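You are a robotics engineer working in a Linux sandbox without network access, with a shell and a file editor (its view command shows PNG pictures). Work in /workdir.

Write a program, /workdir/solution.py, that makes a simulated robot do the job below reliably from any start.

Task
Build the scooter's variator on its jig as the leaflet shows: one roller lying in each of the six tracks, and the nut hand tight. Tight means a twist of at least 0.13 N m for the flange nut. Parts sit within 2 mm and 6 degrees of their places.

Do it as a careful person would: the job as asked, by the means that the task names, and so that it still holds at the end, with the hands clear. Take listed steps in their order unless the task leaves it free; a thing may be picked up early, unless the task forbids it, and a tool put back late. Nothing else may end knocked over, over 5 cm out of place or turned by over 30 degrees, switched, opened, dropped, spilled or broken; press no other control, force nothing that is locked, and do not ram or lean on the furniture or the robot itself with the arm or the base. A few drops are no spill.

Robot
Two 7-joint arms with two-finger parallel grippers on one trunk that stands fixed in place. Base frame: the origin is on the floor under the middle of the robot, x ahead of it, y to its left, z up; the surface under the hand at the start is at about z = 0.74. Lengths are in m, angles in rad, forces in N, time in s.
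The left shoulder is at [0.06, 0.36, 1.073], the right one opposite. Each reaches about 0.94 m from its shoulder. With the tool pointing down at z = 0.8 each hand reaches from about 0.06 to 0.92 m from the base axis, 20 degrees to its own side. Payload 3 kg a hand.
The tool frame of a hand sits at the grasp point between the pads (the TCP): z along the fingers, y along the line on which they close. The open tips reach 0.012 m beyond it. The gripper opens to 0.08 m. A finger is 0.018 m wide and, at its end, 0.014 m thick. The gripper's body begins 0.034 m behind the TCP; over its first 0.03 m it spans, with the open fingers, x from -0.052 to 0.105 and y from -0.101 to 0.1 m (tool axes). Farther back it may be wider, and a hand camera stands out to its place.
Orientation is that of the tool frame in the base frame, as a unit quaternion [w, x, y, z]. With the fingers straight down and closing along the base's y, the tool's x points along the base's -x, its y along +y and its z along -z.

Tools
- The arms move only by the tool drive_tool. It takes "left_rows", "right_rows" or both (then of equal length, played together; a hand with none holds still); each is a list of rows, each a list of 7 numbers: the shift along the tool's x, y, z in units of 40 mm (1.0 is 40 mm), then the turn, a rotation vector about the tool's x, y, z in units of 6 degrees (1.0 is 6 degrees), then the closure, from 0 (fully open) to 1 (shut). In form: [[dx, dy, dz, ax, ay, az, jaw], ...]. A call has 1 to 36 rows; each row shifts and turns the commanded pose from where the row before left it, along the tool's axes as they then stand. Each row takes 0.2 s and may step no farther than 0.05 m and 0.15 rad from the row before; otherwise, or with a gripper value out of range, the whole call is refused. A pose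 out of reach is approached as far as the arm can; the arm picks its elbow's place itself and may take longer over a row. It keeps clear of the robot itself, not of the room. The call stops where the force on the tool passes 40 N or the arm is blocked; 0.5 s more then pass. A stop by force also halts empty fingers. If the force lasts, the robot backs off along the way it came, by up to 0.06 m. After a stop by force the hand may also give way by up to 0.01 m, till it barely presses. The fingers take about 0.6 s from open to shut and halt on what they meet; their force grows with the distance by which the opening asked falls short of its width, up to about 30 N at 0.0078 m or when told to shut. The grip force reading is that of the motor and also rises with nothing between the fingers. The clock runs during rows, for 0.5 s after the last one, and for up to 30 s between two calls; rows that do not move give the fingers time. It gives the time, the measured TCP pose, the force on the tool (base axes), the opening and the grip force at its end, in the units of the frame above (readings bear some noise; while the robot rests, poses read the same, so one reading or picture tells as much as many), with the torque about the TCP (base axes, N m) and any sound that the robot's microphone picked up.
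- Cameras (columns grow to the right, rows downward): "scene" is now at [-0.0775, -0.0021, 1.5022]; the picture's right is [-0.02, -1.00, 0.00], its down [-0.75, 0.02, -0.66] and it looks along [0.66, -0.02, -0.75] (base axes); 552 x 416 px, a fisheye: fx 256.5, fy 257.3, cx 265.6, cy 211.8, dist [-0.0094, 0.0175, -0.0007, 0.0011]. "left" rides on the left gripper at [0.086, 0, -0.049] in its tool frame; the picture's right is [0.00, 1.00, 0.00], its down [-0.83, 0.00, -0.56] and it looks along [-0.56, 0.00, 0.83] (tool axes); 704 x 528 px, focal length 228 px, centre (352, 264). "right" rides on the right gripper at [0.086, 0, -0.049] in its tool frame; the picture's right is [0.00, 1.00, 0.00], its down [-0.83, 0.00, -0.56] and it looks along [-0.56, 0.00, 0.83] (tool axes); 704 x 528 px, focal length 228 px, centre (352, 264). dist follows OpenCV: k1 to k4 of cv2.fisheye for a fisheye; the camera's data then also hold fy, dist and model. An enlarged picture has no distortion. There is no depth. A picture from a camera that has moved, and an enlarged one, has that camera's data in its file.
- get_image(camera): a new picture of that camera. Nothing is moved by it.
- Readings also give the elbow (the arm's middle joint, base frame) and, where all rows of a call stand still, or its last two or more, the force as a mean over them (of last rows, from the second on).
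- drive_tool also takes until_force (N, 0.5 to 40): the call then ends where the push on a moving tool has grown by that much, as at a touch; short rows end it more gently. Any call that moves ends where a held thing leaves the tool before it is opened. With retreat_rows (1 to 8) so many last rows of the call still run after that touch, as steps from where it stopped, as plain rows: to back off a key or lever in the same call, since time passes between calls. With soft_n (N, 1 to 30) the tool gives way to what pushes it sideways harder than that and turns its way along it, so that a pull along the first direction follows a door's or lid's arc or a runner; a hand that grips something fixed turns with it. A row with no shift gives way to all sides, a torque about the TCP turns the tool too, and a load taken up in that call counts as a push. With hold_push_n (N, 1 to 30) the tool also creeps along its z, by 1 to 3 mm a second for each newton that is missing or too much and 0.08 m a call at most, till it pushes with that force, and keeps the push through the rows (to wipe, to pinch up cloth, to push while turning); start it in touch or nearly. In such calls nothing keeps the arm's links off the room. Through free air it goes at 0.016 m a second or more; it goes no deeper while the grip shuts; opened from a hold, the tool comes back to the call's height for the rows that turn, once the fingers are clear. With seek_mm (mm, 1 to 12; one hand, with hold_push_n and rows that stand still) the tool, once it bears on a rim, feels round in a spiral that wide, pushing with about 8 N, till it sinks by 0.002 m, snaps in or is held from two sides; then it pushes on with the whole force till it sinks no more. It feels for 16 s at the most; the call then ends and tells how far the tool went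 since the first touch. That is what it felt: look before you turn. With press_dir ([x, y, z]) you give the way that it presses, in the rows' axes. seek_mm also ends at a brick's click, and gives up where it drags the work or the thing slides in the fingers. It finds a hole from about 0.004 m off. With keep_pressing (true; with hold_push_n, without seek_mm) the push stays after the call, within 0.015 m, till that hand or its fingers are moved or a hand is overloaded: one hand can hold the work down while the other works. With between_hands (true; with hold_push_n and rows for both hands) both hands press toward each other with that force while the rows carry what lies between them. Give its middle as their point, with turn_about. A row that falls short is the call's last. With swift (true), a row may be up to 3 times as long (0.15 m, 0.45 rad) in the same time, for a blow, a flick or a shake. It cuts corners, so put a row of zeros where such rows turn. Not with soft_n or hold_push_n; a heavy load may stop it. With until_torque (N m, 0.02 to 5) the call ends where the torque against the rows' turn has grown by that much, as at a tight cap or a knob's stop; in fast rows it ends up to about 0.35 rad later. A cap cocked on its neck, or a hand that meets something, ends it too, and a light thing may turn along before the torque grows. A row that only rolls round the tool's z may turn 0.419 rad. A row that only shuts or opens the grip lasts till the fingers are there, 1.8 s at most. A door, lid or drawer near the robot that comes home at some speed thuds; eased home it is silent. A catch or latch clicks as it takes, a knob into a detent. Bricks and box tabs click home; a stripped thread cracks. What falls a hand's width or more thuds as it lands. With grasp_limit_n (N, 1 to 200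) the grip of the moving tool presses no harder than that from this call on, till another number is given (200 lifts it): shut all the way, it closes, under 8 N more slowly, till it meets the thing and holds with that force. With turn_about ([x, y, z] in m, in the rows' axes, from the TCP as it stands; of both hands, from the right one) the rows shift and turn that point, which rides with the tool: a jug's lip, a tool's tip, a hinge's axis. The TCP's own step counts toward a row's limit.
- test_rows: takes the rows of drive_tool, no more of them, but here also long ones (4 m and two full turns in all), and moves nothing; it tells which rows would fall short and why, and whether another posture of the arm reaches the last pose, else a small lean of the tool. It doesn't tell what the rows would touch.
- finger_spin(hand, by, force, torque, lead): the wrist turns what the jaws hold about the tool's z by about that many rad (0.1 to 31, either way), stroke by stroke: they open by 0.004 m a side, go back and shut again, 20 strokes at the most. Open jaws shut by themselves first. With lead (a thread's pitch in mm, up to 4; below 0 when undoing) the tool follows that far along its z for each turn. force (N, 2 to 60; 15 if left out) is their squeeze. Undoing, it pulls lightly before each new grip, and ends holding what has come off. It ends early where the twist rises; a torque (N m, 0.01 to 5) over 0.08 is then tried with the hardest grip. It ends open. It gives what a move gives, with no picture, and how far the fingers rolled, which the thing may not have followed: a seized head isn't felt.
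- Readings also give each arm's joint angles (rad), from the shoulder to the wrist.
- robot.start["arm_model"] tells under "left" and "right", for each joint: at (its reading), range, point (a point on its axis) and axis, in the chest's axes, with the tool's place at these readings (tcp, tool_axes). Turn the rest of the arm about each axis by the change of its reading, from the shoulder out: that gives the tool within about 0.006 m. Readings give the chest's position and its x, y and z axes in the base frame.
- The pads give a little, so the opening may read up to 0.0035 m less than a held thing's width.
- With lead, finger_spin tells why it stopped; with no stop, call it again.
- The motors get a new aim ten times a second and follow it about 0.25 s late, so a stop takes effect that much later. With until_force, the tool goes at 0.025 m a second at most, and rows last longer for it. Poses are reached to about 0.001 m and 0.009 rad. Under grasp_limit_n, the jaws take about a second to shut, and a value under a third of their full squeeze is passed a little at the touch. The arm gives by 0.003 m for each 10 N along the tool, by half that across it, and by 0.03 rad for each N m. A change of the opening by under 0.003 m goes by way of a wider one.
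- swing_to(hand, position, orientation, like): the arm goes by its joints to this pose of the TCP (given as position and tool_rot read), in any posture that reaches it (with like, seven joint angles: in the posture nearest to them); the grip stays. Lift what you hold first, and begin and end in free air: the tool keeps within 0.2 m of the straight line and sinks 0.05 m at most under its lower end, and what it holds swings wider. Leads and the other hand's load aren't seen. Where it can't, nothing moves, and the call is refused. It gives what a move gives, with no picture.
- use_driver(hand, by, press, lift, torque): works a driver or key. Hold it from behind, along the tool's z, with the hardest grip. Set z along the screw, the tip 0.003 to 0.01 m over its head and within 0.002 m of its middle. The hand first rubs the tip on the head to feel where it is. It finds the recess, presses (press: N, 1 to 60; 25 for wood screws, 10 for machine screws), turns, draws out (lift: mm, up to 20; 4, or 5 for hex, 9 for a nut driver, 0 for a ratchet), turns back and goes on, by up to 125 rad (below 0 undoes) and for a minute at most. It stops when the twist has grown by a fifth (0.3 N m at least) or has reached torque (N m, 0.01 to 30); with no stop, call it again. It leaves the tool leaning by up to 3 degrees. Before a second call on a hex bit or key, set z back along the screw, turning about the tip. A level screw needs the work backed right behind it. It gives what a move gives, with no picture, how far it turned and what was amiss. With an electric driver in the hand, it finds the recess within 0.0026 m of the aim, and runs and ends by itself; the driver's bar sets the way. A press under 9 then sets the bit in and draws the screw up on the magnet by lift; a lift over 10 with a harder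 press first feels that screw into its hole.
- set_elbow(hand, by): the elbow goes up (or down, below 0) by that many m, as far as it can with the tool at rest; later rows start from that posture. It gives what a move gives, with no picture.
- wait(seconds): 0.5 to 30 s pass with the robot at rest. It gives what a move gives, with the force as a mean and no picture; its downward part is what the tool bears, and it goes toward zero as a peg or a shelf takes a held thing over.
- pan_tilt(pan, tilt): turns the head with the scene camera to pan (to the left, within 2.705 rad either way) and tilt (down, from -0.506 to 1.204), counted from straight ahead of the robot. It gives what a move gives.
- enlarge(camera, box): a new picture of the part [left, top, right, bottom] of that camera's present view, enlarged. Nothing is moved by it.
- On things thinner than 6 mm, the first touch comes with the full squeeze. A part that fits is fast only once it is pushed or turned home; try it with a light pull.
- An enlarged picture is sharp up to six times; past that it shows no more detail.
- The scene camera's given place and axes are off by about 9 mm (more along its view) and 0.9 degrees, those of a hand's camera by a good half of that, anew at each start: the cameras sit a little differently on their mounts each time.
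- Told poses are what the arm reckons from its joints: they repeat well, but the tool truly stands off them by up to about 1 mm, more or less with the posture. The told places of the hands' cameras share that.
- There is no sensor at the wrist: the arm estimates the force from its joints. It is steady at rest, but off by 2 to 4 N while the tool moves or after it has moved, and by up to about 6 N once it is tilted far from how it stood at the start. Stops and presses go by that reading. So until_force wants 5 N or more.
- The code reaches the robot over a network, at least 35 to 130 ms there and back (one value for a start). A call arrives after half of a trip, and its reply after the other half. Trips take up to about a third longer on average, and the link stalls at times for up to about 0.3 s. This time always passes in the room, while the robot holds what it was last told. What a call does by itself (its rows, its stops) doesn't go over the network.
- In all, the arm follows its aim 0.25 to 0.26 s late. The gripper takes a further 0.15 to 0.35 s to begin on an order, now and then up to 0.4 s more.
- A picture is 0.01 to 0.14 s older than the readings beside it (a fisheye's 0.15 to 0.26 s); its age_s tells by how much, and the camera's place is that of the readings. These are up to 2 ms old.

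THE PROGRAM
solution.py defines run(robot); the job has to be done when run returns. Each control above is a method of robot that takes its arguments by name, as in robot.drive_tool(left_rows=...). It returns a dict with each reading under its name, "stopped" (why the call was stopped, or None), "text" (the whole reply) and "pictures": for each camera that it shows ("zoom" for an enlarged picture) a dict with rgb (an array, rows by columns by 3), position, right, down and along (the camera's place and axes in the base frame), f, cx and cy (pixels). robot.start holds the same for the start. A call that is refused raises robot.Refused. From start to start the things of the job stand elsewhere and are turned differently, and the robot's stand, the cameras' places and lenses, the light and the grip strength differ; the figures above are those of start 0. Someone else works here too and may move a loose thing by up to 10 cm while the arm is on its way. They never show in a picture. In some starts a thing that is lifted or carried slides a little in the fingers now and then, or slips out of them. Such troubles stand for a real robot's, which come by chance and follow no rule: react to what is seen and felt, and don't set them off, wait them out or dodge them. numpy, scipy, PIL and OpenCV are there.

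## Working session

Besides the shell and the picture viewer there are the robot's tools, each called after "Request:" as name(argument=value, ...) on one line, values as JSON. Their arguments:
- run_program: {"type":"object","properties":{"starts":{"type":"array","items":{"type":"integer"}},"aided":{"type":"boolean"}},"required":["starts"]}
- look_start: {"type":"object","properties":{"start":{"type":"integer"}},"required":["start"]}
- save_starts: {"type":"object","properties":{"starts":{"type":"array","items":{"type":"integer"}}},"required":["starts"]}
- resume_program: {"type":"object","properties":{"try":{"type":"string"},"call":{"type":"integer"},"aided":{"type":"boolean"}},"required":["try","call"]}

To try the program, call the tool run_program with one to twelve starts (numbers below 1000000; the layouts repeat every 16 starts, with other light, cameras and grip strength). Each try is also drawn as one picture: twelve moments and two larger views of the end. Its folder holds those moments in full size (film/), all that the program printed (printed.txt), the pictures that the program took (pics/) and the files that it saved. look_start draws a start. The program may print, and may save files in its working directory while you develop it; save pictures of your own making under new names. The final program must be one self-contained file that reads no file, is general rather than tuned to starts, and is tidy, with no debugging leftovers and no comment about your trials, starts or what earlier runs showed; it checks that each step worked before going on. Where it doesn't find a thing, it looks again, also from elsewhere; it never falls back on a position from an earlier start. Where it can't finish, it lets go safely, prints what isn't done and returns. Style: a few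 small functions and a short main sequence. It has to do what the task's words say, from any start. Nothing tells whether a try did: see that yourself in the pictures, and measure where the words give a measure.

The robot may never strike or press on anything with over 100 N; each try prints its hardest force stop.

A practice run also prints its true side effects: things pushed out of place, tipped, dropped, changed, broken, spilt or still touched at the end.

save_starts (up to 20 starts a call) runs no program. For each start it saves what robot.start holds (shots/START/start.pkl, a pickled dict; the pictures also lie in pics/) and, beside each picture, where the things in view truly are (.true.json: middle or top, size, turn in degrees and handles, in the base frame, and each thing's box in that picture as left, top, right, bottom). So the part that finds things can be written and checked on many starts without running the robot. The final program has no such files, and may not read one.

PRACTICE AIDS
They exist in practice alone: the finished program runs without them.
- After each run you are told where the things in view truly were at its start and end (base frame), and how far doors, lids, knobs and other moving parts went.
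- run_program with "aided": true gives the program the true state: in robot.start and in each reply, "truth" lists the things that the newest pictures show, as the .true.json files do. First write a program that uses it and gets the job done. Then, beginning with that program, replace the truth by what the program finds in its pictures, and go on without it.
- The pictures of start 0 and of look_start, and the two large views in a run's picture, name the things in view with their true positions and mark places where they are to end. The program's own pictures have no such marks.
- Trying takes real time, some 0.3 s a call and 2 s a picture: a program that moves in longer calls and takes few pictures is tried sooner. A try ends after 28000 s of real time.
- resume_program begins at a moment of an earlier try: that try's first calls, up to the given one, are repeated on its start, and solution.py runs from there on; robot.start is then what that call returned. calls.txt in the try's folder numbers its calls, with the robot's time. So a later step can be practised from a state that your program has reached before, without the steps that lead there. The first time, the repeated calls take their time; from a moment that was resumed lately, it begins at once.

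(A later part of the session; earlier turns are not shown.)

```bash
cd /workdir && cat src/3_vision.py
```

```text
# -------------------------------------------------------------------- vision

class View:
    """A picture of a hand camera, with the poses of the camera and the tool."""

    def __init__(self, picture, tool, mount, gap, white):
        self.rgb, self.focal, self.white = picture["rgb"], picture["f"], white
        self.centre = np.array([picture["cx"], picture["cy"]]) - 0.5
        self.tool, self.camera, self.gap = tool, tool @ mount, gap
        self.eye = self.camera[:3, 3]
        self.levels, self.screens = {}, []  # screens: blocks that may hide what is looked for

    def pixels(self, points):
        q = (points - self.eye) @ self.camera[:3, :3]
        return q[..., :2] / np.maximum(q[..., 2:], 1) * self.focal + self.centre

    def on_level(self, pixels, z):
        """The points at height z that show at some pixels."""
        rays = (pixels - self.centre) / self.focal @ self.camera[:3, :2].T + self.camera[:3, 2]
        return self.eye + rays * (z - self.eye[2]) / np.minimum(rays[..., 2:], -1e-3)

    def scale(self, point):
        """Pixels to the mm at a point."""
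        return self.focal / ((point - self.eye) @ self.camera[:3, 2])

    def shows(self, points):
        """Which points are in the picture and not behind the hand."""
        uv = self.pixels(points)
        shown = ((uv > 2) & (uv < np.array(self.rgb.shape[1::-1]) - 3)).all(axis=-1)
        here, eye = apply(inv(self.tool), points), apply(inv(self.tool), self.eye)
        for x in (-9.5, 0, 9.5):
            part = (x - here[..., 0]) / (eye[0] - here[..., 0])
            y, z = np.moveaxis(here + (eye - here) * part[..., None], -1, 0)[1:]
            y = np.abs(y) - self.gap / 2 - np.clip(-7 - z, 0, 17) * 0.6
            shown &= ~((part > 0) & (part < 1) & ((z < -32) | ((z < 12.5) & (y > -0.3) & (y < 15.5))))
        return shown

    def sees(self, points):
        """Which points are shown, and not behind a screen either."""
        sight = points[:, None] + unit(self.eye - points)[:, None] * np.arange(1.5, 60, 2)[:, None]
        return np.all([self.shows(points)] + [block.distance(sight).min(axis=1) > 0 for block in self.screens], axis=0)

    def colours(self, points):
        uv = self.pixels(points).astype(np.float32)[None]
        return cv2.remap(self.rgb, uv, None, cv2.INTER_LINEAR, borderMode=cv2.BORDER_REPLICATE)[0]

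    def tinted(self, colours, tint):
        """Which colours have a tint, by the light that makes the label white."""
        red, green, blue = np.moveaxis(np.log((colours + 1.0) / self.white), -1, 0)
        return np.hypot((red - blue - tint[0]) / tint[2], (green - (red + blue) / 2 - tint[1]) / tint[3]) < 1

    def patches(self, tint, size, least, region, known=(), level=TABLE + 12):
        """Yields the pixels, fullest first, where a tint fills a least share of a square this many mm wide.

        known: bodies (sets of points) to leave out; the caller may add to them on the way."""
        colours = cv2.resize(self.rgb, None, fx=0.25, fy=0.25, interpolation=cv2.INTER_AREA)
        pixels = np.moveaxis(np.indices(colours.shape[:2])[::-1], 0, -1) * 4 + 1.5
        inside = region(self.on_level(pixels, level)) & region(self.on_level(pixels, level - 10))
        mask = np.float32(self.tinted(colours, tint) & inside)
        width = int(size * self.scale(self.on_level(pixels.mean(axis=(0, 1)), level - 12)) / 8) * 2 + 1
        for _ in range(12):
            for points in known:
                if self.shows(points).any():
                    cv2.fillConvexPoly(mask, cv2.convexHull(np.int32(self.pixels(points) / 4)), 0)
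            fill = cv2.blur(mask, (width, width), borderType=cv2.BORDER_CONSTANT)
            _, most, _, (u, v) = cv2.minMaxLoc(cv2.GaussianBlur(fill, (0, 0), width / 6))
            if most < least:
                return
            yield pixels[v, u]
            cv2.circle(mask, (u, v), width * 3 // 4, 0, -1)

    def level(self, shrink):
        """The picture's slopes at 1 / shrink of its size, their noise, and a map of its
        edges as complex numbers: strength up to 1, and twice the normal's angle."""
        if shrink not in self.levels:
            image = cv2.GaussianBlur(np.sqrt(self.rgb.astype(np.float32) + 4), (0, 0), 0.45 * shrink + 0.5)
            image = cv2.warpAffine(image, np.eye(2, 3) / shrink, (round(image.shape[1] / shrink),
                                                                 round(image.shape[0] / shrink)),
                                   borderMode=cv2.BORDER_REPLICATE)
            gx, gy = (cv2.Scharr(image, -1, *order) / 32 for order in ((1, 0), (0, 1)))
            double = ((gx + 1j * gy) ** 2).sum(axis=2)
            size = np.sqrt(np.abs(double)).astype(np.float32) + 1e-6
            noise = 2.5 * np.median(size) + 0.02
            crest = (size / cv2.dilate(size, np.ones((3, 3)))) ** 2
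            edges = double / (size ** 2 + (1.5 * noise) ** 2) * crest
            self.levels[shrink] = gx, gy, noise, edges.astype(np.complex64)
        return self.levels[shrink]

    def outline(self, shape, T):
        """The visible edge points of a posed shape, their pixels and their normals there."""
        points, directions = shape.edges(apply(inv(T), self.eye))
        world = apply(T, points)
        shown = self.sees(world) if self.screens else self.shows(world)
        uv = self.pixels(world[shown])
        along = unit(self.pixels(apply(T, points[shown] + 0.1 * directions[shown])) - uv)
        return points[shown], uv, along[:, ::-1] * (1, -1)

    def crossings(self, uv, normals, shrink, span):
        """Offsets and strengths of the edges that cross the normals near the pixels."""
        gx, gy, noise, _ = self.level(shrink)
        steps = np.arange(-span - 1, span + 2)
        at = (uv[:, None] / shrink + normals[:, None] * steps[:, None]).astype(np.float32)
        gx, gy = (cv2.remap(g, at, None, cv2.INTER_LINEAR) for g in (gx, gy))
        nx, ny = normals.T[:, :, None, None]
        across, aside = norm(gx * nx + gy * ny, axis=2), norm(gx * ny - gy * nx, axis=2)[:, 1:-1]
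        before, here, after = across[:, :-2], across[:, 1:-1], across[:, 2:]
        peak = (here > before) & (here >= after)
        offsets = steps[1:-1] + peak * (after - before) / (4 * here - 2 * before - 2 * after + 1e-9 + ~peak)
        size = np.maximum(here - 1.5 * aside, 0) ** 2
        return offsets * shrink, peak * size / (size + noise ** 2)


def grain_in(view, shape, T):
    """How far the picture may be shrunk for a search of this shape."""
    return max(1.0, round(2 * view.scale(T[:3, 3]) * shape.grain) / 2)


def search(view, shape, guesses, reach):
    """Slides each guessed pose over the picture by up to reach; gives (score, pose), best first."""
    shrink = grain_in(view, shape, guesses[0])
    span = int(reach * view.scale(guesses[0][:3, 3]) / shrink) + 1
    edges = np.pad(view.level(shrink)[3], span + 1)
    slides = np.mgrid[-span:span + 1, -span:span + 1].reshape(2, -1)
    found = []
    for T in guesses:
        _, uv, normals = view.outline(shape, T)
        if len(uv) < 12:
            continue
        u, v = np.round(uv / shrink).astype(int).T + span + 1
        met = edges.take((v * edges.shape[1] + u)[:, None] + slides[1] * edges.shape[1] + slides[0])
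        scores = ((normals @ (1, -1j)).astype(np.complex64) ** 2 @ met).real / len(uv)
        middle = apply(T, shape.middle)
        moved = view.on_level(view.pixels(middle) + slides[:, scores.argmax()] * shrink, middle[2])
        found.append((scores.max(), shift(moved - middle) @ T))
    return sorted(found, key=lambda item: -item[0])


def refine(view, shape, T, slack, axes=np.eye(4)):
    """Fits a shape's edges to the picture's; gives (share of edges met, pose).

    slack: how far it is likely to shift along and turn about the given axes."""
    middle = placed(axes, apply(T, shape.middle))
    start = inv(middle) @ T
    slack = np.maximum(np.array(slack, float), 1e-4)
    x, coarse = np.zeros(6), grain_in(view, shape, T)

    def posed(change):
        return middle @ shift(change[:3]) @ turn(change[3:]) @ start

    for shrink in (coarse, max(1.0, round(coarse) / 2), max(1.0, round(coarse / 2) / 2)):
        points, uv, normals = view.outline(shape, posed(x))
        if len(uv) < 12:
            return 0.0, T
        slopes = np.stack([((view.pixels(apply(posed(x + 0.01 * e), points)) - uv) * normals).sum(1) * 100
                           for e in np.eye(6)], axis=1)
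        offsets, strengths = view.crossings(uv, normals, shrink, 6)
        step = np.zeros(6)
        for width in np.geomspace(2.2, 0.7, 8) * shrink:
            votes = strengths * np.exp(-0.5 * ((offsets - (slopes @ step)[:, None]) / width) ** 2)
            total = votes.sum(axis=1) + 1e-9
            weighted = slopes.T * total / (total + 0.3) / (3 * width) ** 2
            step = np.linalg.solve(weighted @ slopes + np.diag(slack ** -2),
                                   weighted @ ((votes * offsets).sum(axis=1) / total) - x / slack ** 2)
        x = x + step
    misses = (offsets - (slopes @ step)[:, None]) / shrink
    return (strengths * np.exp(-0.5 * misses ** 2)).max(axis=1).mean(), posed(x)


def locate(view, shape, guesses, reach, slack, keep=3):
    """The best fit (score, pose) of a shape near some guessed poses."""
    fits = [refine(view, shape, T, slack) for _, T in search(view, shape, guesses, reach)[:keep]]
    return max(fits, key=lambda fit: fit[0], default=(0.0, guesses[0]))


LENS = np.array([[0, -0.8271, -0.5621, 86], [1, 0, 0, 0], [0, -0.5621, 0.8271, -49], [0, 0, 0, 1]])


def fit_mount(views, seen, jig):
    """The camera's pose on the hand, and the jig's, under which all views of the jig agree.

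    seen: the jig's pose as fitted in each view. Also gives each view's error."""
    marks = np.vstack([rectangle(-63, 63, 78, 16)[:4], circle(45, 38.7, corners=4)[:4], [Z * 105] * 2])
    local = [apply(inv(view.camera) @ T, marks) for view, T in zip(views, seen)]

    def unpack(x):
        return LENS @ shift(x[:3]) @ turn(x[3:6]), jig @ shift(x[6:9]) @ turn(Z * x[9])

    def errors(x):
        mount, T = unpack(x)
        misses = []
        for view, true in zip(views, local):
            q = apply(inv(view.tool @ mount) @ T, marks)
            misses.append((q[:, :2] / q[:, 2:] - true[:, :2] / true[:, 2:]) * true[:, 2:])
        return np.ravel(misses)

    x = least_squares(errors, np.zeros(10), loss="soft_l1", f_scale=0.3).x
    return *unpack(x), np.sqrt((errors(x).reshape(len(views), -1) ** 2).mean(axis=1))
```

```bash
cd /workdir && cat src/4_hand.py src/5_bench.py
```

```text
# --------------------------------------------------------------------- hands

OPENING = 7.0  # how much wider than a part the jaws stand around it

# Points on a finger, from its shut to its open place, and on the rest of the hand.
FINGER = np.vstack([[(side * x, y, z) for x, z in ((9, -7), (9, -2), (9, 3), (9, 7.5), (7.7, 10.7), (4.5, 12))
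                     for side in (-1, 1) for y in np.linspace(0, 14 + OPENING / 2, 6)],
                    lattice([0], np.linspace(0, 14 + OPENING / 2, 6), [12]),
                    lattice((-10, 0, 10), (0, 8, 16, 23), [-15]), lattice((-10, 0, 10), (0, 10, 20, 29), [-24])])
BODY = np.vstack([lattice((-14, -5, 5, 14), range(-100, 101, 10), [-31]),
                  lattice((-24, 24), range(-102, 103, 17), [-43]), lattice((-33, 33), range(-102, 103, 34), (-65, -95)),
                  lattice((-54, -43, -32), (-21, -7, 7, 21), [-42]), lattice([-56], (-21, 0, 21), (-58, -75)),
                  lattice((45, 58), (-20, 0, 20), [-55]), lattice((70, 82), range(-26, 27, 13), [-41]),
                  lattice((95, 107), range(-26, 27, 13), [-47]), lattice([115], (-26, 0, 26), [-75])]
                 + [circle(68, z, corners=8)[:-1] for z in (-125, -190, -255)])


def hand_points(gap):
    finger = FINGER + Y * gap / 2
    return np.vstack([finger, finger * (1, -1, 1), BODY])


def attitude(yaw, tip=0.0):
    """The tool pointing down, turned by yaw and tipped about its closing line (camera up)."""
    return turn(Z * yaw) @ turn(Y * (180 + tip))


def taut(heights):
    """The heights of a string pulled tight over some heights."""
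    string = heights.copy()
    for a, b in itertools.combinations(range(len(heights)), 2):
        string[a:b + 1] = np.maximum(string[a:b + 1], np.linspace(heights[a], heights[b], b - a + 1))
    return string


class Hand:
    """One arm with its gripper and camera."""

    def __init__(self, robot, side):
        self.robot, self.side = robot, side
        self.sign = 1 if side == "left" else -1
        self.shoulder = np.array([60, 360 * self.sign, 1073])
        self.home = shift((400, 480 * self.sign, 1000)) @ attitude(0)
        self.reading, self.jaw, self.tangled = robot.start, 0.0, False
        self.mount, self.offset, self.white = LENS, np.zeros(3), np.ones(3)
        self.aim, self.load = self.pose, None  # load: the part that it holds, in the tool's frame

    def call(self, control, **arguments):
        try:
            return control(**arguments)
        except self.robot.Refused as refusal:
            raise Mishap(f"the robot refused a call: {refusal}") from refusal

    def read(self, name):
        return self.reading[f"{self.side}_{name}"]

    @property
    def pose(self):
        T = shift(np.array(self.read("position")) * 1000 + self.offset)
        T[:3, :3] = Rotation.from_quat(np.roll(self.read("tool_rot"), -1)).as_matrix()
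        return T

    @property
    def gap(self):
        return self.read("width") * 1000

    def posture(self, T):
        """Shoulder to wrist distance, and the three wrist angles, with the elbow up."""
        z = T[..., :3, 2]
        forearm = flange = T[..., :3, 3] - 207 * z - self.shoulder
        for _ in range(4):
            out = unit(forearm - z * dot(forearm, z)[..., None])
            wrist = flange - 88 * out
            length = norm(wrist, axis=-1)
            bend = 0.21 + np.arccos(np.minimum((length ** 2 + 392.8 ** 2 - 326.6 ** 2) / (785.6 * length), 1))
            hinge = unit(np.cross(Z, wrist))
            forearm = unit(wrist * np.cos(bend)[..., None] + np.cross(hinge, wrist) * np.sin(bend)[..., None])
        roll = -self.sign * np.degrees(np.arctan2(dot(T[..., :3, 1], out), -dot(T[..., :3, 0], out)))
        return length, angle_between(hinge, np.cross(out, z)), angle_between(forearm, z), wrap(roll + 45) - 45

    def strain(self, T):
        """How awkward poses are: 0 is easy, and 1 is the limit of the arm."""
        length, twist, bend, roll = self.posture(T)
        parts = [(length - 660) / 54, (360 - length) / 80, (twist - 25) / 95, (30 - bend) / 25,
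                 (np.abs(roll + 45) - 110) / 40]
        return norm(np.maximum(parts, 0), 4, axis=0)

    def split(self, T):
        """An orientation as a lean from straight down and a yaw within the wrist's range."""
        lean = swing(-Z, T[:3, 2])
        yaw = bearing(-(inv(lean) @ T)[:3, 0])
        nominal = bearing(T[:3, 3] - self.shoulder) + self.sign * self.posture(T)[3]
        return turn_vector(lean), nominal + wrap(yaw - nominal)

    def path(self, start, end, step):
        """Poses from start to end, eased at both ends, that keep the wrist in its range."""
        (lean, yaw), (lean_end, yaw_end) = self.split(start), self.split(end)
        way = end[:3, 3] - start[:3, 3]
        ease = 0.7 if step > 10 else 0.0
        rows = max(norm(way) / step, np.hypot(norm(lean_end - lean), yaw_end - yaw) / 8)
        parts = np.linspace(0, 1, int(rows * (1 + 0.57 * ease)) + 2)[1:]
        return [shift(start[:3, 3] + way * s) @ turn(lean + (lean_end - lean) * s)
                @ attitude(yaw + (yaw_end - yaw) * s)
                for s in (1 - ease) * parts + ease * parts ** 2 * (3 - 2 * parts)]

    def rows(self, poses, stride):
        """The robot's rows for some poses, cut up where they would be too long."""
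        rows = []
        for a, b in zip([self.aim] + poses, poses):
            way, rotation = (inv(a) @ b)[:3, 3], turn_vector(inv(a) @ b)
            count = int(max(norm(way) / 49, norm(rotation) / 8.5) / stride) + 1
            rows += [[*(apply(turn(-rotation * k / count), way) / count / 40).tolist(),
                      *(rotation / count / 6).tolist(), self.jaw] for k in range(count)]
        return rows

    def play(self, poses, trust=0.0, **options):
        """Drives through the poses; gives the reason for a stop, if any.

        trust: the share by which the robot takes its next start from where the tool came to rest."""
        rows = self.rows(poses, 3 if options.get("swift") else 1)
        for k in range(0, len(rows), 36):
            self.reading = self.call(self.robot.drive_tool, **{f"{self.side}_rows": rows[k:k + 36]}, **options)
            if self.load and self.gap < 5:
                name, self.load = self.load.shape.name, None
                raise Mishap(f"the {name} has slipped out of the fingers")
            if self.reading["stopped"]:
                self.aim = self.pose
                return self.reading["stopped"]
        miss = inv(poses[-1]) @ self.pose
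        self.aim = poses[-1] @ shift(trust * miss[:3, 3]) @ turn(trust * turn_vector(miss))
        return None

    def misses(self, goal):
        return norm((self.pose - goal)[:3, 3]) > 4 or norm(turn_vector(inv(goal) @ self.pose)) > 4

    def follow(self, poses):
        """Drives through free air."""
        goal = poses[-1]
        stop = self.play(poses + [goal], 0.3)
        if not stop and self.misses(goal):
            self.aim = self.pose
            stop = self.play(self.path(self.aim, goal, 25) + [goal], 0.3)
        self.tangled = self.misses(goal)
        if stop or self.tangled:
            self.aim = self.pose
            raise Mishap(f"the {self.side} hand was stopped: {stop or 'out of reach'}")

    def move(self, goal, step=45.0):
        self.follow(self.path(self.aim, goal, step))

    def feel(self, goal, step=4.0, force=8.0):
        """Goes down slowly till it touches something; gives the height that is left."""
        start, way = self.aim, unit((goal - self.aim)[:3, 3])
        if self.play(self.path(start, goal, step), until_force=force):
            self.aim = placed(goal, start[:3, 3] + way * (way @ (self.pose - start)[:3, 3]))
        return self.pose[2, 3] - goal[2, 3]

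    def press(self, poses, force, **options):
        """Drives through some poses while it presses down."""
        self.play(poses, hold_push_n=force, press_dir=(-self.aim[2, :3]).tolist(), **options)
        self.aim = self.pose

    def settle(self, goal, way):
        """Takes out the arm's small miss of a pose in one direction."""
        for _ in range(5):
            miss = way @ (self.pose - goal)[:3, 3]
            if abs(miss) < 0.3:
                return
            self.play([shift(-0.8 * miss * way) @ self.aim])

    def untangle(self):
        """Lifts the hand, and swings the arm by its joints into the posture that it had at the start."""
        self.play(self.path(self.aim, raised(self.aim, 150), 45))
        position, orientation, like = (list(self.robot.start[f"{self.side}_{name}"])
                                       for name in ("position", "tool_rot", "joint angles"))
        self.reading = self.call(self.robot.swing_to, hand=self.side, position=position, orientation=orientation,
                                 like=like)
        self.aim, self.tangled = self.pose, False

    def travel(self, goal, blocks, land=True):
        """Goes to a pose, or else to just over it, as low as the blocks on the way allow."""
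        poses = np.array([self.aim] + self.path(self.aim, goal, 45))
        points = hand_points(max(self.gap, 80 * (1 - self.jaw)))
        points = apply(poses, np.vstack([points, self.load.corners]) if self.load else points)
        floor = np.full(points.shape[:2], TABLE + 58)
        for block in blocks:
            if block.summit > TABLE + 45:
                near = block.distance(points * (1, 1, 0) + Z * block.frame[2, 3]) < 28
                floor[near] = np.maximum(floor[near], block.summit + 15)
        lifts = taut(np.maximum(floor - points[..., 2], 0).max(axis=1))
        route = [raised(T, lift) for T, lift in zip(poses, lifts)]
        self.follow(self.path(self.aim, route[0], 25) + route[1:] + (self.path(route[-1], goal, 25) if land else []))

    def set_gap(self, gap, move=True):
        self.jaw = float(np.clip(1 - gap / 80, 0, 1))
        if move:
            self.play([self.aim])

    def viewing(self, eye, attitudes):
        """An easy pose, in one of some attitudes, that brings the camera as near to a point as may be."""
        back = unit((self.shoulder - eye) * (1, 1, 0))
        poses = np.array([placed(T, eye + back * pull - (T @ self.mount)[:3, 3])
                          for pull in range(0, 300, 10) for T in attitudes])
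        return poses[np.maximum(self.strain(poses), 0.8).argmin()]

    def facing(self, point, distance, yaw, tip=0.0):
        """The same for a camera that faces a point from a distance."""
        return self.viewing(point - distance * (attitude(yaw, tip) @ self.mount)[:3, 2], [attitude(yaw, tip)])

    def look(self, point, radius):
        """An enlarged view of what lies within a radius of a point."""
        q = apply(inv(self.pose @ self.mount), np.vstack([circle(radius, 0), circle(0, radius / 2)]) + point)
        uv = np.clip(q[:, :2] / np.maximum(q[:, 2:], 1) * 228 + (352, 264), 0, (704, 528))
        half = np.array([352, 264]) * max(1 / 6, *np.ptp(uv, axis=0) / (704, 528))
        middle = np.clip((uv.min(axis=0) + uv.max(axis=0)) / 2, half, (704, 528) - half)
        frame = [*(middle - half).tolist(), *(middle + half).tolist()]
        picture = self.call(self.robot.enlarge, camera=self.side, box=frame)["pictures"]["zoom"]
        lens = np.eye(4)
        lens[:3, :3] = Rotation.from_matrix(np.stack([picture[k] for k in ("right", "down", "along")], 1)).as_matrix()
        return View(picture, placed(lens @ inv(LENS), self.pose[:3, 3]), self.mount, self.gap, self.white)


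# ----------------------------------------------------------------- the bench

TABLE_TOP = box(0, 2000, -2000, 2000, TABLE)
# In the jig's frame: its white label, the room that the work takes, and what stands behind it.
LABEL = strokes([rectangle(-68, -60, 47, 14.2)], 1)[0]
WORK = np.vstack([circle(47, 36), circle(47, 78), circle(8, 108)])
FURNITURE = [box(36, 450, -585, -214, 90), box(175, 450, -220, 240, 260), box(50, 450, 200, 390, 35),
             box(68, 450, 440, 700, 45)]
# The pegs and rails on the right and the left board, and how high parts lie on their pegs.
PEGS = {-1: [box(x - 5, x + 5, y - 9, y + 9, 17) for x in (0, 60) for y in (-80, 0, 80)]
        + [Block(19, 3, frame=shift((-60, y, 0))) for y in (-80, 0, 80)],
        1: [Block(26, 7, frame=shift((-60, y, 0))) for y in (-95, -30, 35, 100)]
        + [Block(26, 10, frame=shift((38, y, 0))) for y in (-65, 70)]}
STANDS = {SHIM: 10, WASHER: 10, PLATE: 11.5}

# The leaflet's steps, with the number of parts.
ORDER = {SHIM: 1, SLEEVE: 1, SHEAVE: 1, ROLLER: 6, PLATE: 1, BUSH: 3, WASHER: 1, NUT: 1}
# Heights over the table at which the parts on the shaft sit (the nut before it is turned), and are let go.
SEATS = {SHIM: 47, SLEEVE: 49, SHEAVE: 49.2, PLATE: 76.4, WASHER: 89.2, NUT: 99}
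RELEASES = {SHIM: 72, SLEEVE: 56, SHEAVE: 52, PLATE: 78, WASHER: 95, NUT: 98}
SHAFT_TIP, NUT_SEAT = 104.5, 92
# The seats on the sheave. A roller's x points outward and its y up.
ON_SHEAVE = {ROLLER: [turn(Z * a) @ shift((21.4, 0, 17.8)) @ turn(X * 90) @ shift(-ROLLER.middle) for a in TRACKS],
             BUSH: [shift(pin + Z * 24.8) for pin in PINS]}
ROTOR = (SHEAVE, ROLLER, PLATE, BUSH)  # what turns as one on the shaft
SHEAVE_YAW = 62  # a pin toward the label, once the nut has dragged it round a little


class Part:
    """A shape at a pose, and how well it fitted a picture there."""

    def __init__(self, shape, pose, score=1.0):
        self.shape, self.pose, self.score = shape, pose, score
        self.middle, self.corners = apply(pose, shape.middle), apply(pose, shape.corners)
        self.blocks = [block.moved(pose) for block in shape.blocks]
        self.hull = self.middle + 1.15 * (apply(pose, shape.points) - self.middle)

    def overlaps(self, other):
        return norm((self.middle - other.middle)[:2]) < max(self.shape.radius, other.shape.radius) + 3


def on_its_side(T):
    """A lying part's pose, rolled so that its y is level, as the jaws will roll it."""
    roll = -np.degrees(np.arctan2(T[2, 1], -T[2, 0]))
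    return T @ turn(Z * roll) if abs(T[2, 2]) < 0.5 else T


class Bench:
    """What is known of the table: the jig and what is built on it, the boards and the loose parts."""

    def __init__(self, hands):
        self.hands, self.jig, self.furniture = hands, None, []
        self.boards, self.sightings, self.built = {}, [], []
        self.last_place = np.zeros(3)
        self.setbacks, self.patience, self.chance = 0, 30, np.random.default_rng(0)

    def whim(self, count):
        """Random costs that grow with each setback, so that what failed isn't tried the same way again."""
        return self.chance.random(count) * min(self.setbacks, 4)

    def fitted(self, shape):
        return [part for part in self.built if part.shape is shape]

    def move_built(self, part, T, riders=()):
        """Corrects the pose of a built part, and moves the parts of some other shapes with it."""
        change = T @ inv(part.pose)
        self.built = [Part(other.shape, change @ other.pose) if other is part or other.shape in riders else other
                      for other in self.built]

    @staticmethod
    def settled(shape, T):
        """A part that was let go just over the table, as it will come to rest."""
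        spot = apply(T, shape.middle) * (1, 1, 0) + Z * (TABLE - 0.5)
        upright = abs(T[2, 2]) > 0.5
        return Part(shape, shape.resting(spot, 0 if upright else 90, bearing(T[:3, 0 if upright else 2])), 0.99)

    def missing(self, shape):
        """How many parts of a shape are still to be built in."""
        return ORDER[shape] - len(self.fitted(shape))

    def on_shaft(self, height, yaw):
        return shift(apply(self.jig, Z * height)) @ turn(Z * yaw)

    def on_work(self, points):
        return norm((points - self.jig[:3, 3])[..., :2], axis=-1) < 43

    def is_free(self, shape, seat):
        return not any(Part(shape, seat).overlaps(part) for part in self.fitted(shape))

    def seats(self, shape):
        """The poses in which the parts of a shape are to sit."""
        if shape in ON_SHEAVE:
            return [self.fitted(SHEAVE)[0].pose @ seat for seat in ON_SHEAVE[shape]]
        if shape is PLATE:
            return [self.on_shaft(SEATS[shape], bearing(self.fitted(SHEAVE)[0].pose[:3, 0]))]
        return [self.on_shaft(SEATS[shape], bearing(self.jig[:3, 0]) + SHEAVE_YAW)]

    def free_seats(self, shape):
        return [seat for seat in self.seats(shape) if self.is_free(shape, seat)]

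    def screened(self, view, shape):
        """A view of the work, set up to leave out what its other parts hide of a shape."""
        view.screens = self.furniture[len(FURNITURE) + 1:] + [
            block for part in self.built if part.shape is not shape for block in part.blocks]
        return view

    @property
    def loose(self):
        """The loose parts: the best sightings, one for each place and no more of a shape than there are."""
        parts = []
        for part in sorted(self.sightings, key=lambda part: -part.score):
            if (sum(other.shape is part.shape for other in parts) < self.missing(part.shape)
                    and not any(part.overlaps(other) for other in parts)):
                parts.append(part)
        return parts

    def set_jig(self, jig):
        self.jig = jig
        self.furniture = [block.moved(jig) for block in FURNITURE + JIG.blocks]

    def blocks(self, but=None):
        """All obstacles, but for one part."""
        parts = self.loose + self.built + list(self.boards.values())
        parts = [part for part in parts if part is not but]
        return ([TABLE_TOP] + self.furniture + [block for part in parts for block in part.blocks]
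                + [peg.moved(board.pose) for side, board in self.boards.items() for peg in PEGS[side]])

    def open_ground(self, points):
        """Which points lie over the table's top, clear of the furniture and of the jig's bright spots."""
        x, y, _ = np.moveaxis(apply(inv(self.jig), points), -1, 0)
        clear = [block.distance(points) > 0 for block in self.furniture[:len(FURNITURE)]]
        return np.all(clear + [np.abs(x + 22) < 208, np.abs(y) < 610,
                               np.hypot(np.abs(x) - 63, np.abs(y) - 78) > 9,
                               (np.abs(x + 63) > 9) | (np.abs(y) > 53)], axis=0)

    def supports(self, shape, view, pixel, height):
        """The points on which a part can rest if it shows at a pixel and its middle is so high."""
        slabs = [board.blocks[0] for board in self.boards.values()] + [JIG.blocks[0].moved(self.jig)]
        found = []
        for slab, lift in [(None, 0)] + [(slab, slab.top + stand) for slab in slabs
                                         for stand in {0, STANDS.get(shape, 0)}]:
            point = view.on_level(pixel, TABLE + lift + height) * (1, 1, 0) + Z * (TABLE + 6)
            if slab.distance(point) < 4 if slab else all(other.distance(point) > -2 for other in slabs):
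                found.append(point + Z * (lift - 6))
        return found

    def recognise(self, view, pixel, shape, reach):
        """The part of a shape, at rest in any way, that best fits the picture near a pixel."""
        sag = 6 if shape.period == 120 else 0.7
        fits = [(0.0, np.eye(4))]
        for rests in shape.rests:
            tilt = sag if abs(rests[0][2, 2]) > 0.5 else 5
            for point in self.supports(shape, view, pixel, apply(rests[0], shape.middle)[2]):
                fits.append(locate(view, shape, [shift(point) @ T for T in rests], reach, (5, 5, sag, tilt, tilt, 10)))
        score, T = max(fits, key=lambda fit: fit[0])
        return Part(shape, on_its_side(T), score)

    def find_board(self, view, side):
        for pixel in itertools.islice(view.patches(WOOD, 200, 0.5, self.open_ground), 1):
            point = view.on_level(pixel, TABLE + 12) - Z * 12
            guesses = [shift(point + X * x) @ T for T in BOARD.rests[0] for x in (-20, 20)]
            score, T = locate(view, BOARD, guesses, 45, (9, 9, 0.3, 0.1, 0.1, 3))
            if score > 0.5:
                self.boards[side] = Part(BOARD, T @ turn(Z * 180 * (T[0, 0] < 0)), score)

    def find_parts(self, view):
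        """Takes note of the loose parts in a picture."""
        known = [apply(self.jig, WORK)] + [part.hull for part in self.loose if part.score > 0.7]
        for shapes in ([SHEAVE], [PLATE], [ROLLER], [BUSH, NUT, SLEEVE, SHIM, WASHER]):
            size, least, reach = (70, 0.3, 22) if shapes[0].period == 120 else (15, 0.15, 9)
            shapes = [shape for shape in shapes if self.missing(shape)]
            for pixel in view.patches(shapes[0].tint, size, least, self.open_ground, known) if shapes else ():
                parts = [self.recognise(view, pixel, shape, reach) for shape in shapes]
                parts = [part for part in parts if part.score > (0.3 if part.shape is ROLLER else 0.42)]
                known += [part.hull for part in sorted(parts, key=lambda part: part.score)[-1:]]
                self.sightings += [part for part in parts if self.open_ground(part.middle * (1, 1, 0) + Z * 750)
                                   and view.shows(part.middle + circle(14, 0)).all()]

    def refit(self, view):
        """Corrects the poses of the plate and the sheave, which turn freely, by a picture of the work."""
        shapes = [shape for shape in (PLATE, SHEAVE) if self.fitted(shape)][:1 + bool(self.missing(BUSH))]
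        for shape, play, riders in zip(shapes, (28, 4), (ROTOR, ON_SHEAVE)):
            part, lead = self.fitted(shape)[0], self.fitted(shapes[0])[0]
            yaw = wrap(bearing(lead.pose[:3, 0]) - bearing(part.pose[:3, 0]), 120)
            guesses = [part.pose @ turn(Z * (yaw + a)) for a in range(-play, play + 1, 4)]
            score, T = locate(self.screened(view, shape), shape, guesses, 1, (0.5, 0.5, 0.3, 0.3, 0.3, 3))
            if score > 0.45:
                self.move_built(part, T, riders)

    def check_seat(self, view, shape, seat):
        """Takes note of the part that sits in a seat, or is caught above it."""
        lifts = np.arange(0, TABLE + SHAFT_TIP + 2 - seat[2, 3], 2.5)
        guesses = [raised(T, lift) for T in spun(seat, shape.period, 6) for lift in lifts]
        score, T = locate(self.screened(view, shape), shape, guesses, 1, (0.5, 0.5, 1.5, 2, 2, 5), keep=5)
        off = apply(T, shape.middle) - apply(seat, shape.middle)
        if score > 0.45 and norm(off[:2]) < 2.5:
            (self.built if off[2] < {BUSH: 3.7, NUT: 3}.get(shape, 2) else self.sightings).append(Part(shape, T))

    def check_track(self, view, seat):
        """Takes note of whether a roller lies in a track, if the track is in sight."""
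        back = apply(seat, lattice((-3, 0, 3), [7.7], (3, 5, 8, 10)))
        seen = self.screened(view, ROLLER).sees(back)
        if seen.mean() < 0.5:
            return
        self.built = [part for part in self.built if part.shape is not ROLLER or not part.overlaps(Part(ROLLER, seat))]
        if view.tinted(view.colours(back[seen]), BLUE).mean() > 0.4:
            middle = seat @ shift(ROLLER.middle)
            guesses = [raised(middle, lift) @ turn(way) @ shift(-ROLLER.middle)
                       for way, lift in ((Y * 0, 0), (Y * 90, 3.6), (Y * 45, 5), (Y * -45, 5), (X * 90, 6.5))]
            fits = [locate(view, ROLLER, [T], 2, (1, 1, 1, 4, 4, 4)) for T in guesses]
            if fits[0][0] > max(0.3, *(score for score, _ in fits[1:])):
                self.built.append(Part(ROLLER, fits[0][1]))

    def find_stray(self, view, shape):
        """Takes note of a small part that lies on the work, out of its place."""
        top = TABLE + (78.5 if self.fitted(PLATE) else 66)
        known, fits = [part.hull for part in self.fitted(shape)], []
        for pixel in view.patches(shape.tint, 15, 0.3, self.on_work, known, top + 7):
            spot = view.on_level(pixel, top + 7) - Z * 7
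            guesses = [shape.resting(spot, tilt, yaw) for tilt in (0, 30, 60, 90, 180) for yaw in range(0, 360, 20)]
            fits.append(locate(self.screened(view, shape), shape, guesses, 8, (3, 3, 2, 15, 15, 15), keep=6))
        if shape in ON_SHEAVE:
            fits = [fit for fit in fits if norm((apply(fit[1], shape.middle) - self.jig[:3, 3])[:2]) > 12]
        score, T = max(fits, key=lambda fit: fit[0], default=(0.0, None))
        if score > (0.3 if shape is ROLLER else 0.6):
            self.sightings.append(Part(shape, T))

    def forget(self, point, radius, axes=(1, 1, 0)):
        self.sightings = [part for part in self.sightings if norm((part.middle - point) * axes) > radius]
```

```bash
cd /workdir && cat src/6_plan.py
```

```text
# ------------------------------------------------------------------ planning

class Grip(NamedTuple):
    """A way to hold a part: the tool's pose in the part's frame."""
    tool: np.ndarray
    width: float
    cost: float


class Plan(NamedTuple):
    """A way to take a part from its pose (start) to another (goal), which may be a stop on the table."""
    cost: float
    hand: Hand
    part: Part
    grip: Grip
    start: np.ndarray
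    goal: np.ndarray = None
    stopover: bool = False


def clearance(tools, width, blocks):
    """How close the hand comes to some blocks at each of some poses, up to 8."""
    body = hand_points(width)
    x, y, z = np.moveaxis(tools[:, :3, :3] @ body.T + tools[:, :3, 3:], 1, 0).reshape(3, -1).astype(np.float32)
    owners, room = np.repeat(np.arange(len(tools)), len(body)), np.full(len(tools), 8.0)
    for block in sorted(blocks, key=lambda block: -block.summit):
        low = z < block.summit + 8
        if low.mean() < 0.7 if len(z) else False:
            x, y, z, owners, low = x[low], y[low], z[low], owners[low], low[low]
        reach = np.abs(block.frame[:2, :3]) @ (*np.add(block.half, block.radius), block.top) + 8
        near = low & (np.abs(x - float(block.frame[0, 3])) < reach[0]) & (np.abs(y - float(block.frame[1, 3])) < reach[1])
        np.minimum.at(room, owners[near], block.distance(np.stack([x[near], y[near], z[near]], axis=1)))
    return room


def tightness(room):
    return np.where(room > 0.05, 4 * np.exp(-np.abs(room) / 1.5), np.inf)


def side_grips(shape, width, span, heights, spins=(0,), most=180):
    """Grips across a part's axis, within a span of its height, with the tool tipped by up to most."""
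    line = np.outer(np.linspace(*span, 12), Z)
    grips = []
    for tip, height, x in itertools.product(TIPS[np.abs(TIPS) <= most], heights, (-4.5, -2, 0, 2, 4.5)):
        tool = shift(Z * height) @ attitude(spins[0], tip) @ shift((-x, 0, -7.5))
        u, _, w = apply(inv(tool), line).T
        depths = np.minimum(4.5 - np.hypot(np.maximum(np.abs(u) - 4.5, 0), np.maximum(w - 7.5, 0)), w + 7)
        hold = min(1, np.clip(depths / 2.5, 0, 1).mean() * max(1, (span[1] - span[0]) / 8))
        for T in [turn(Z * (spin - spins[0])) @ tool for spin in spins] if hold > 0.25 else ():
            own = tightness(clearance(T[None], width + 0.3, shape.blocks[1:]))[0]
            grips += [Grip(T, width, 1.5 / hold - 1.5 + own + abs(u.mean()) / 10)] * int(own < np.inf)
    return grips


TIPS = np.array([0, 180] + [sign * tip for sign in (1, -1)
                            for tip in (10, 20, 30, 38, 45, 60, 75, 90, 105, 120, 135, 150, 165)])
GRIPS = {
    SHIM: side_grips(SHIM, 27, (0.4, 1.6), (-0.5, 4.7), most=45),
    WASHER: side_grips(WASHER, 22, (0.4, 2.1), (1, 4.7), most=45),
    SLEEVE: side_grips(SLEEVE, 20, (0.5, 27.5), (19, 24), most=90),
    SHEAVE: side_grips(SHEAVE, 27, (17.8, 25.5), [23.7], (0, 60), 45),
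    PLATE: side_grips(PLATE, 25.6, (2, 12.3), [9.5], range(0, 120, 15), 45),
    BUSH: side_grips(BUSH, 15.5, (5.5, 14.6), (7, 10, 12, 14, 16.5)),
    NUT: side_grips(NUT, 19, (1.6, 14), (9, 12, 15), most=90) + side_grips(NUT, 23, (0.3, 1.6), (1, 5)),
    PIN: side_grips(PIN, 5.8, (29, 37.7), [34.5], most=45),
    ROLLER: side_grips(ROLLER, 16, (0.8, 12.2), (6.5, 9), most=90)
    + [Grip(shift(ROLLER.middle) @ turn(X * 90) @ shift((-side * x, 0, -z)), 13, cost) for side in (-1, 1)
       for x, z, cost in ((2, 12, 0), (4.5, 14, 0.3), (7, 14.5, 0.5), (8.5, 14, 0.6), (9, 13, 0.5), (9.5, 11, 0.7),
                          (2, 16.5, 3))],
}
PINCHES = [Grip(attitude(yaw, tip) @ turn(X * roll) @ shift((-x, 0, -z)), 0, cost + abs(roll) / 10)
           for yaw in range(0, 360, 15) for tip in (0, 15, -15, 30, -30, 45) for roll in (0, 15, -15)
           for x, z, cost in ((0, 9, 6), (4.5, 9, 6.5), (-4.5, 9, 6.5), (0, 12, 7.5), (6.5, 11.5, 8), (-6.5, 11.5, 8),
                              (0, 14, 11), (7, 13.5, 12), (-7, 13.5, 12))]
TOUCHES = np.array([shift(Z * 4.5) @ attitude(yaw, tip) @ shift((-x, y, -7.5)) for yaw in range(0, 360, 15)
                    for tip in (0, 15, -15, 30, -30, 45, 55) for x in (-4.5, 4.5) for y in (-7, 7) if x * tip >= 0])


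def hold_costs(hand, tools, width, blocks):
    """How hard it is for a hand to stand at some poses; infinite where it can't."""
    lean = angle_between(tools[..., :3, 2], -Z)
    costs = np.where(lean < 62, (lean / 25) ** 2 + 6 * np.maximum(-tools[..., 2, 0], 0), np.inf)
    strain, roll = hand.strain(tools[costs < np.inf]), hand.posture(tools[costs < np.inf])[3]
    costs[costs < np.inf] += np.where(strain < 0.88, 4 * strain ** 2 + ((roll + 10) / 200) ** 2, np.inf)
    costs[costs < np.inf] += tightness(clearance(tools[costs < np.inf], width, blocks))
    return costs


def best_holds(hand, shape, grips, places, blocks):
    """For each grip (all of one width), the least cost of it at one of some places (cost, pose), and that pose."""
    poses = (np.array([pose for _, pose in places])[:, None] @ shape.likenesses).reshape(-1, 4, 4)
    costs = hold_costs(hand, poses[:, None] @ np.array([grip.tool for grip in grips]), grips[0].width, blocks)
    costs += np.repeat([cost for cost, _ in places], len(shape.likenesses))[:, None]
    return costs.min(axis=0), poses[costs.argmin(axis=0)]


def cheapest(plans):
    return min((plan for plan in plans if plan and plan.cost < np.inf), key=lambda plan: plan.cost, default=None)


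def pick_plans(bench, hands, part):
    """The ways to take hold of a part, grouped by hand and width; their goals are left open."""
    groups = []
    for hand in hands:
        for _, grips in itertools.groupby(GRIPS[part.shape], lambda grip: grip.width):
            grips = list(grips)
            costs, starts = best_holds(hand, part.shape, grips, [(0, part.pose)], bench.blocks(part))
            costs += bench.whim(len(costs)) + 20 * max(0.5 - part.score, 0)
            groups.append([Plan(cost + grip.cost, hand, part, grip, start)
                           for cost, grip, start in zip(costs, grips, starts) if cost < np.inf])
    return [group for group in groups if group]


def pinch_plans(bench, hands, part):
    """The same for a rough pinch, heedless of how it lies, that gets a small part out of a corner."""
    tools = shift(part.middle) @ np.array([pinch.tool for pinch in PINCHES])
    width, groups = 2 * part.shape.radius + 1, []
    for hand in hands if part.shape in (ROLLER, BUSH, NUT) else ():
        costs = hold_costs(hand, tools, width, bench.blocks(part))
        costs += [pinch.cost for pinch in PINCHES] + bench.whim(len(costs))
        groups.append([Plan(costs[k], hand, part, Grip(inv(part.pose) @ tools[k], width, 0), part.pose)
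                       for k in np.argsort(costs)[:8] if costs[k] < np.inf])
    return [group for group in groups if group]


def complete(bench, groups, goals):
    """The best of some ways to hold a part by which it can be brought to one of some goals."""
    plans = []
    for group in groups:
        hand, part = group[0].hand, group[0].part
        costs, ends = best_holds(hand, part.shape, [plan.grip for plan in group], goals, bench.blocks(part))
        plans += [plan._replace(cost=plan.cost + cost, goal=end) for plan, cost, end in zip(group, costs, ends)]
    return cheapest(plans)


def free_spot(bench, part):
    """A roomy place on the table that both hands reach well."""
    spots = apply(bench.jig, lattice(range(-200, 41, 15), range(-450, 451, 15), [5]))
    room = np.min([block.distance(spots) for block in bench.blocks(part) if block is not TABLE_TOP], axis=0)
    room = np.minimum(room, spots[:, 0] - bench.jig[0, 3] + 245) - part.shape.radius
    tools = np.array([shift(spot) @ attitude(0) for spot in spots])
    costs = sum(hand.strain(tools) for hand in bench.hands) + norm(spots - bench.jig[:3, 3], axis=1) / 300
    return spots[(costs - np.minimum(room, 45) / 10 + bench.whim(len(spots)) / 4).argmin()] * (1, 1, 0) + Z * TABLE


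def plan_stopover(bench, groups, goals):
    """A way to set a part down so that it can then be brought to a goal, or at least lies better."""
    part = groups[0][0].part
    shape, spot, plans = part.shape, free_spot(bench, part), []
    for tilt in [0] * (shape is not ROLLER) + [90] * (len(shape.rests) > 1):
        for yaw in range(0, 360, 30) if tilt else range(0, max(shape.period, 1), 15):
            rest = shape.resting(spot, tilt, yaw)
            askew = ([shape.resting(spot, tilt + more, yaw) for more in (-18, 18)] if tilt else
                     [shape.resting(spot, 15, a) for a in range(0, 360, 45)])
            plan = complete(bench, groups, [(3, rest)] + [(5, T) for T in askew if len(shape.rests) > 1])
            if plan and not any(other.cost < plan.cost + 2 for other in plans):
                onward = complete(bench, pick_plans(bench, bench.hands, Part(shape, rest)), goals)
                plans.append(plan._replace(cost=plan.cost + (onward.cost if onward else 25), stopover=True))
        if plans and cheapest(plans).cost < 18:
            break
    return cheapest(plans)


def releases(shape, seat):
    """The places (cost, pose) at which a part may be let go over its seat."""
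    if shape is ROLLER:
        return [(0.35 * (up - 8), seat @ shift((out, up, 0)))
                for out, up in ((1.8, 8.5), (1.8, 9.3), (1.8, 10.3), (1.8, 12), (2, 14), (3, 18), (3.5, 24.5))]
    if shape is BUSH:
        return [(0, seat)]
    goal = raised(seat, RELEASES[shape] - SEATS[shape])
    others = spun(goal, shape.period, 15) if shape is not PLATE else []
    return [(0, goal)] + [(1.5 * (shape is SHEAVE), T) for T in others[1:]]


def choose(bench, parts, goals):
    """The best way to bring one of some parts to one of some goals, or nearer to it."""
    holds = [pick_plans(bench, bench.hands, part) for part in parts]
    plans = [complete(bench, groups, goals) for groups in holds]
    for part, groups in zip(parts, holds):
        if not any(plan and plan.cost < 12 for plan in plans):
            groups = groups + pinch_plans(bench, bench.hands, part)
            plans += [plan_stopover(bench, groups, goals)] if groups else []
    return cheapest(plans)
```

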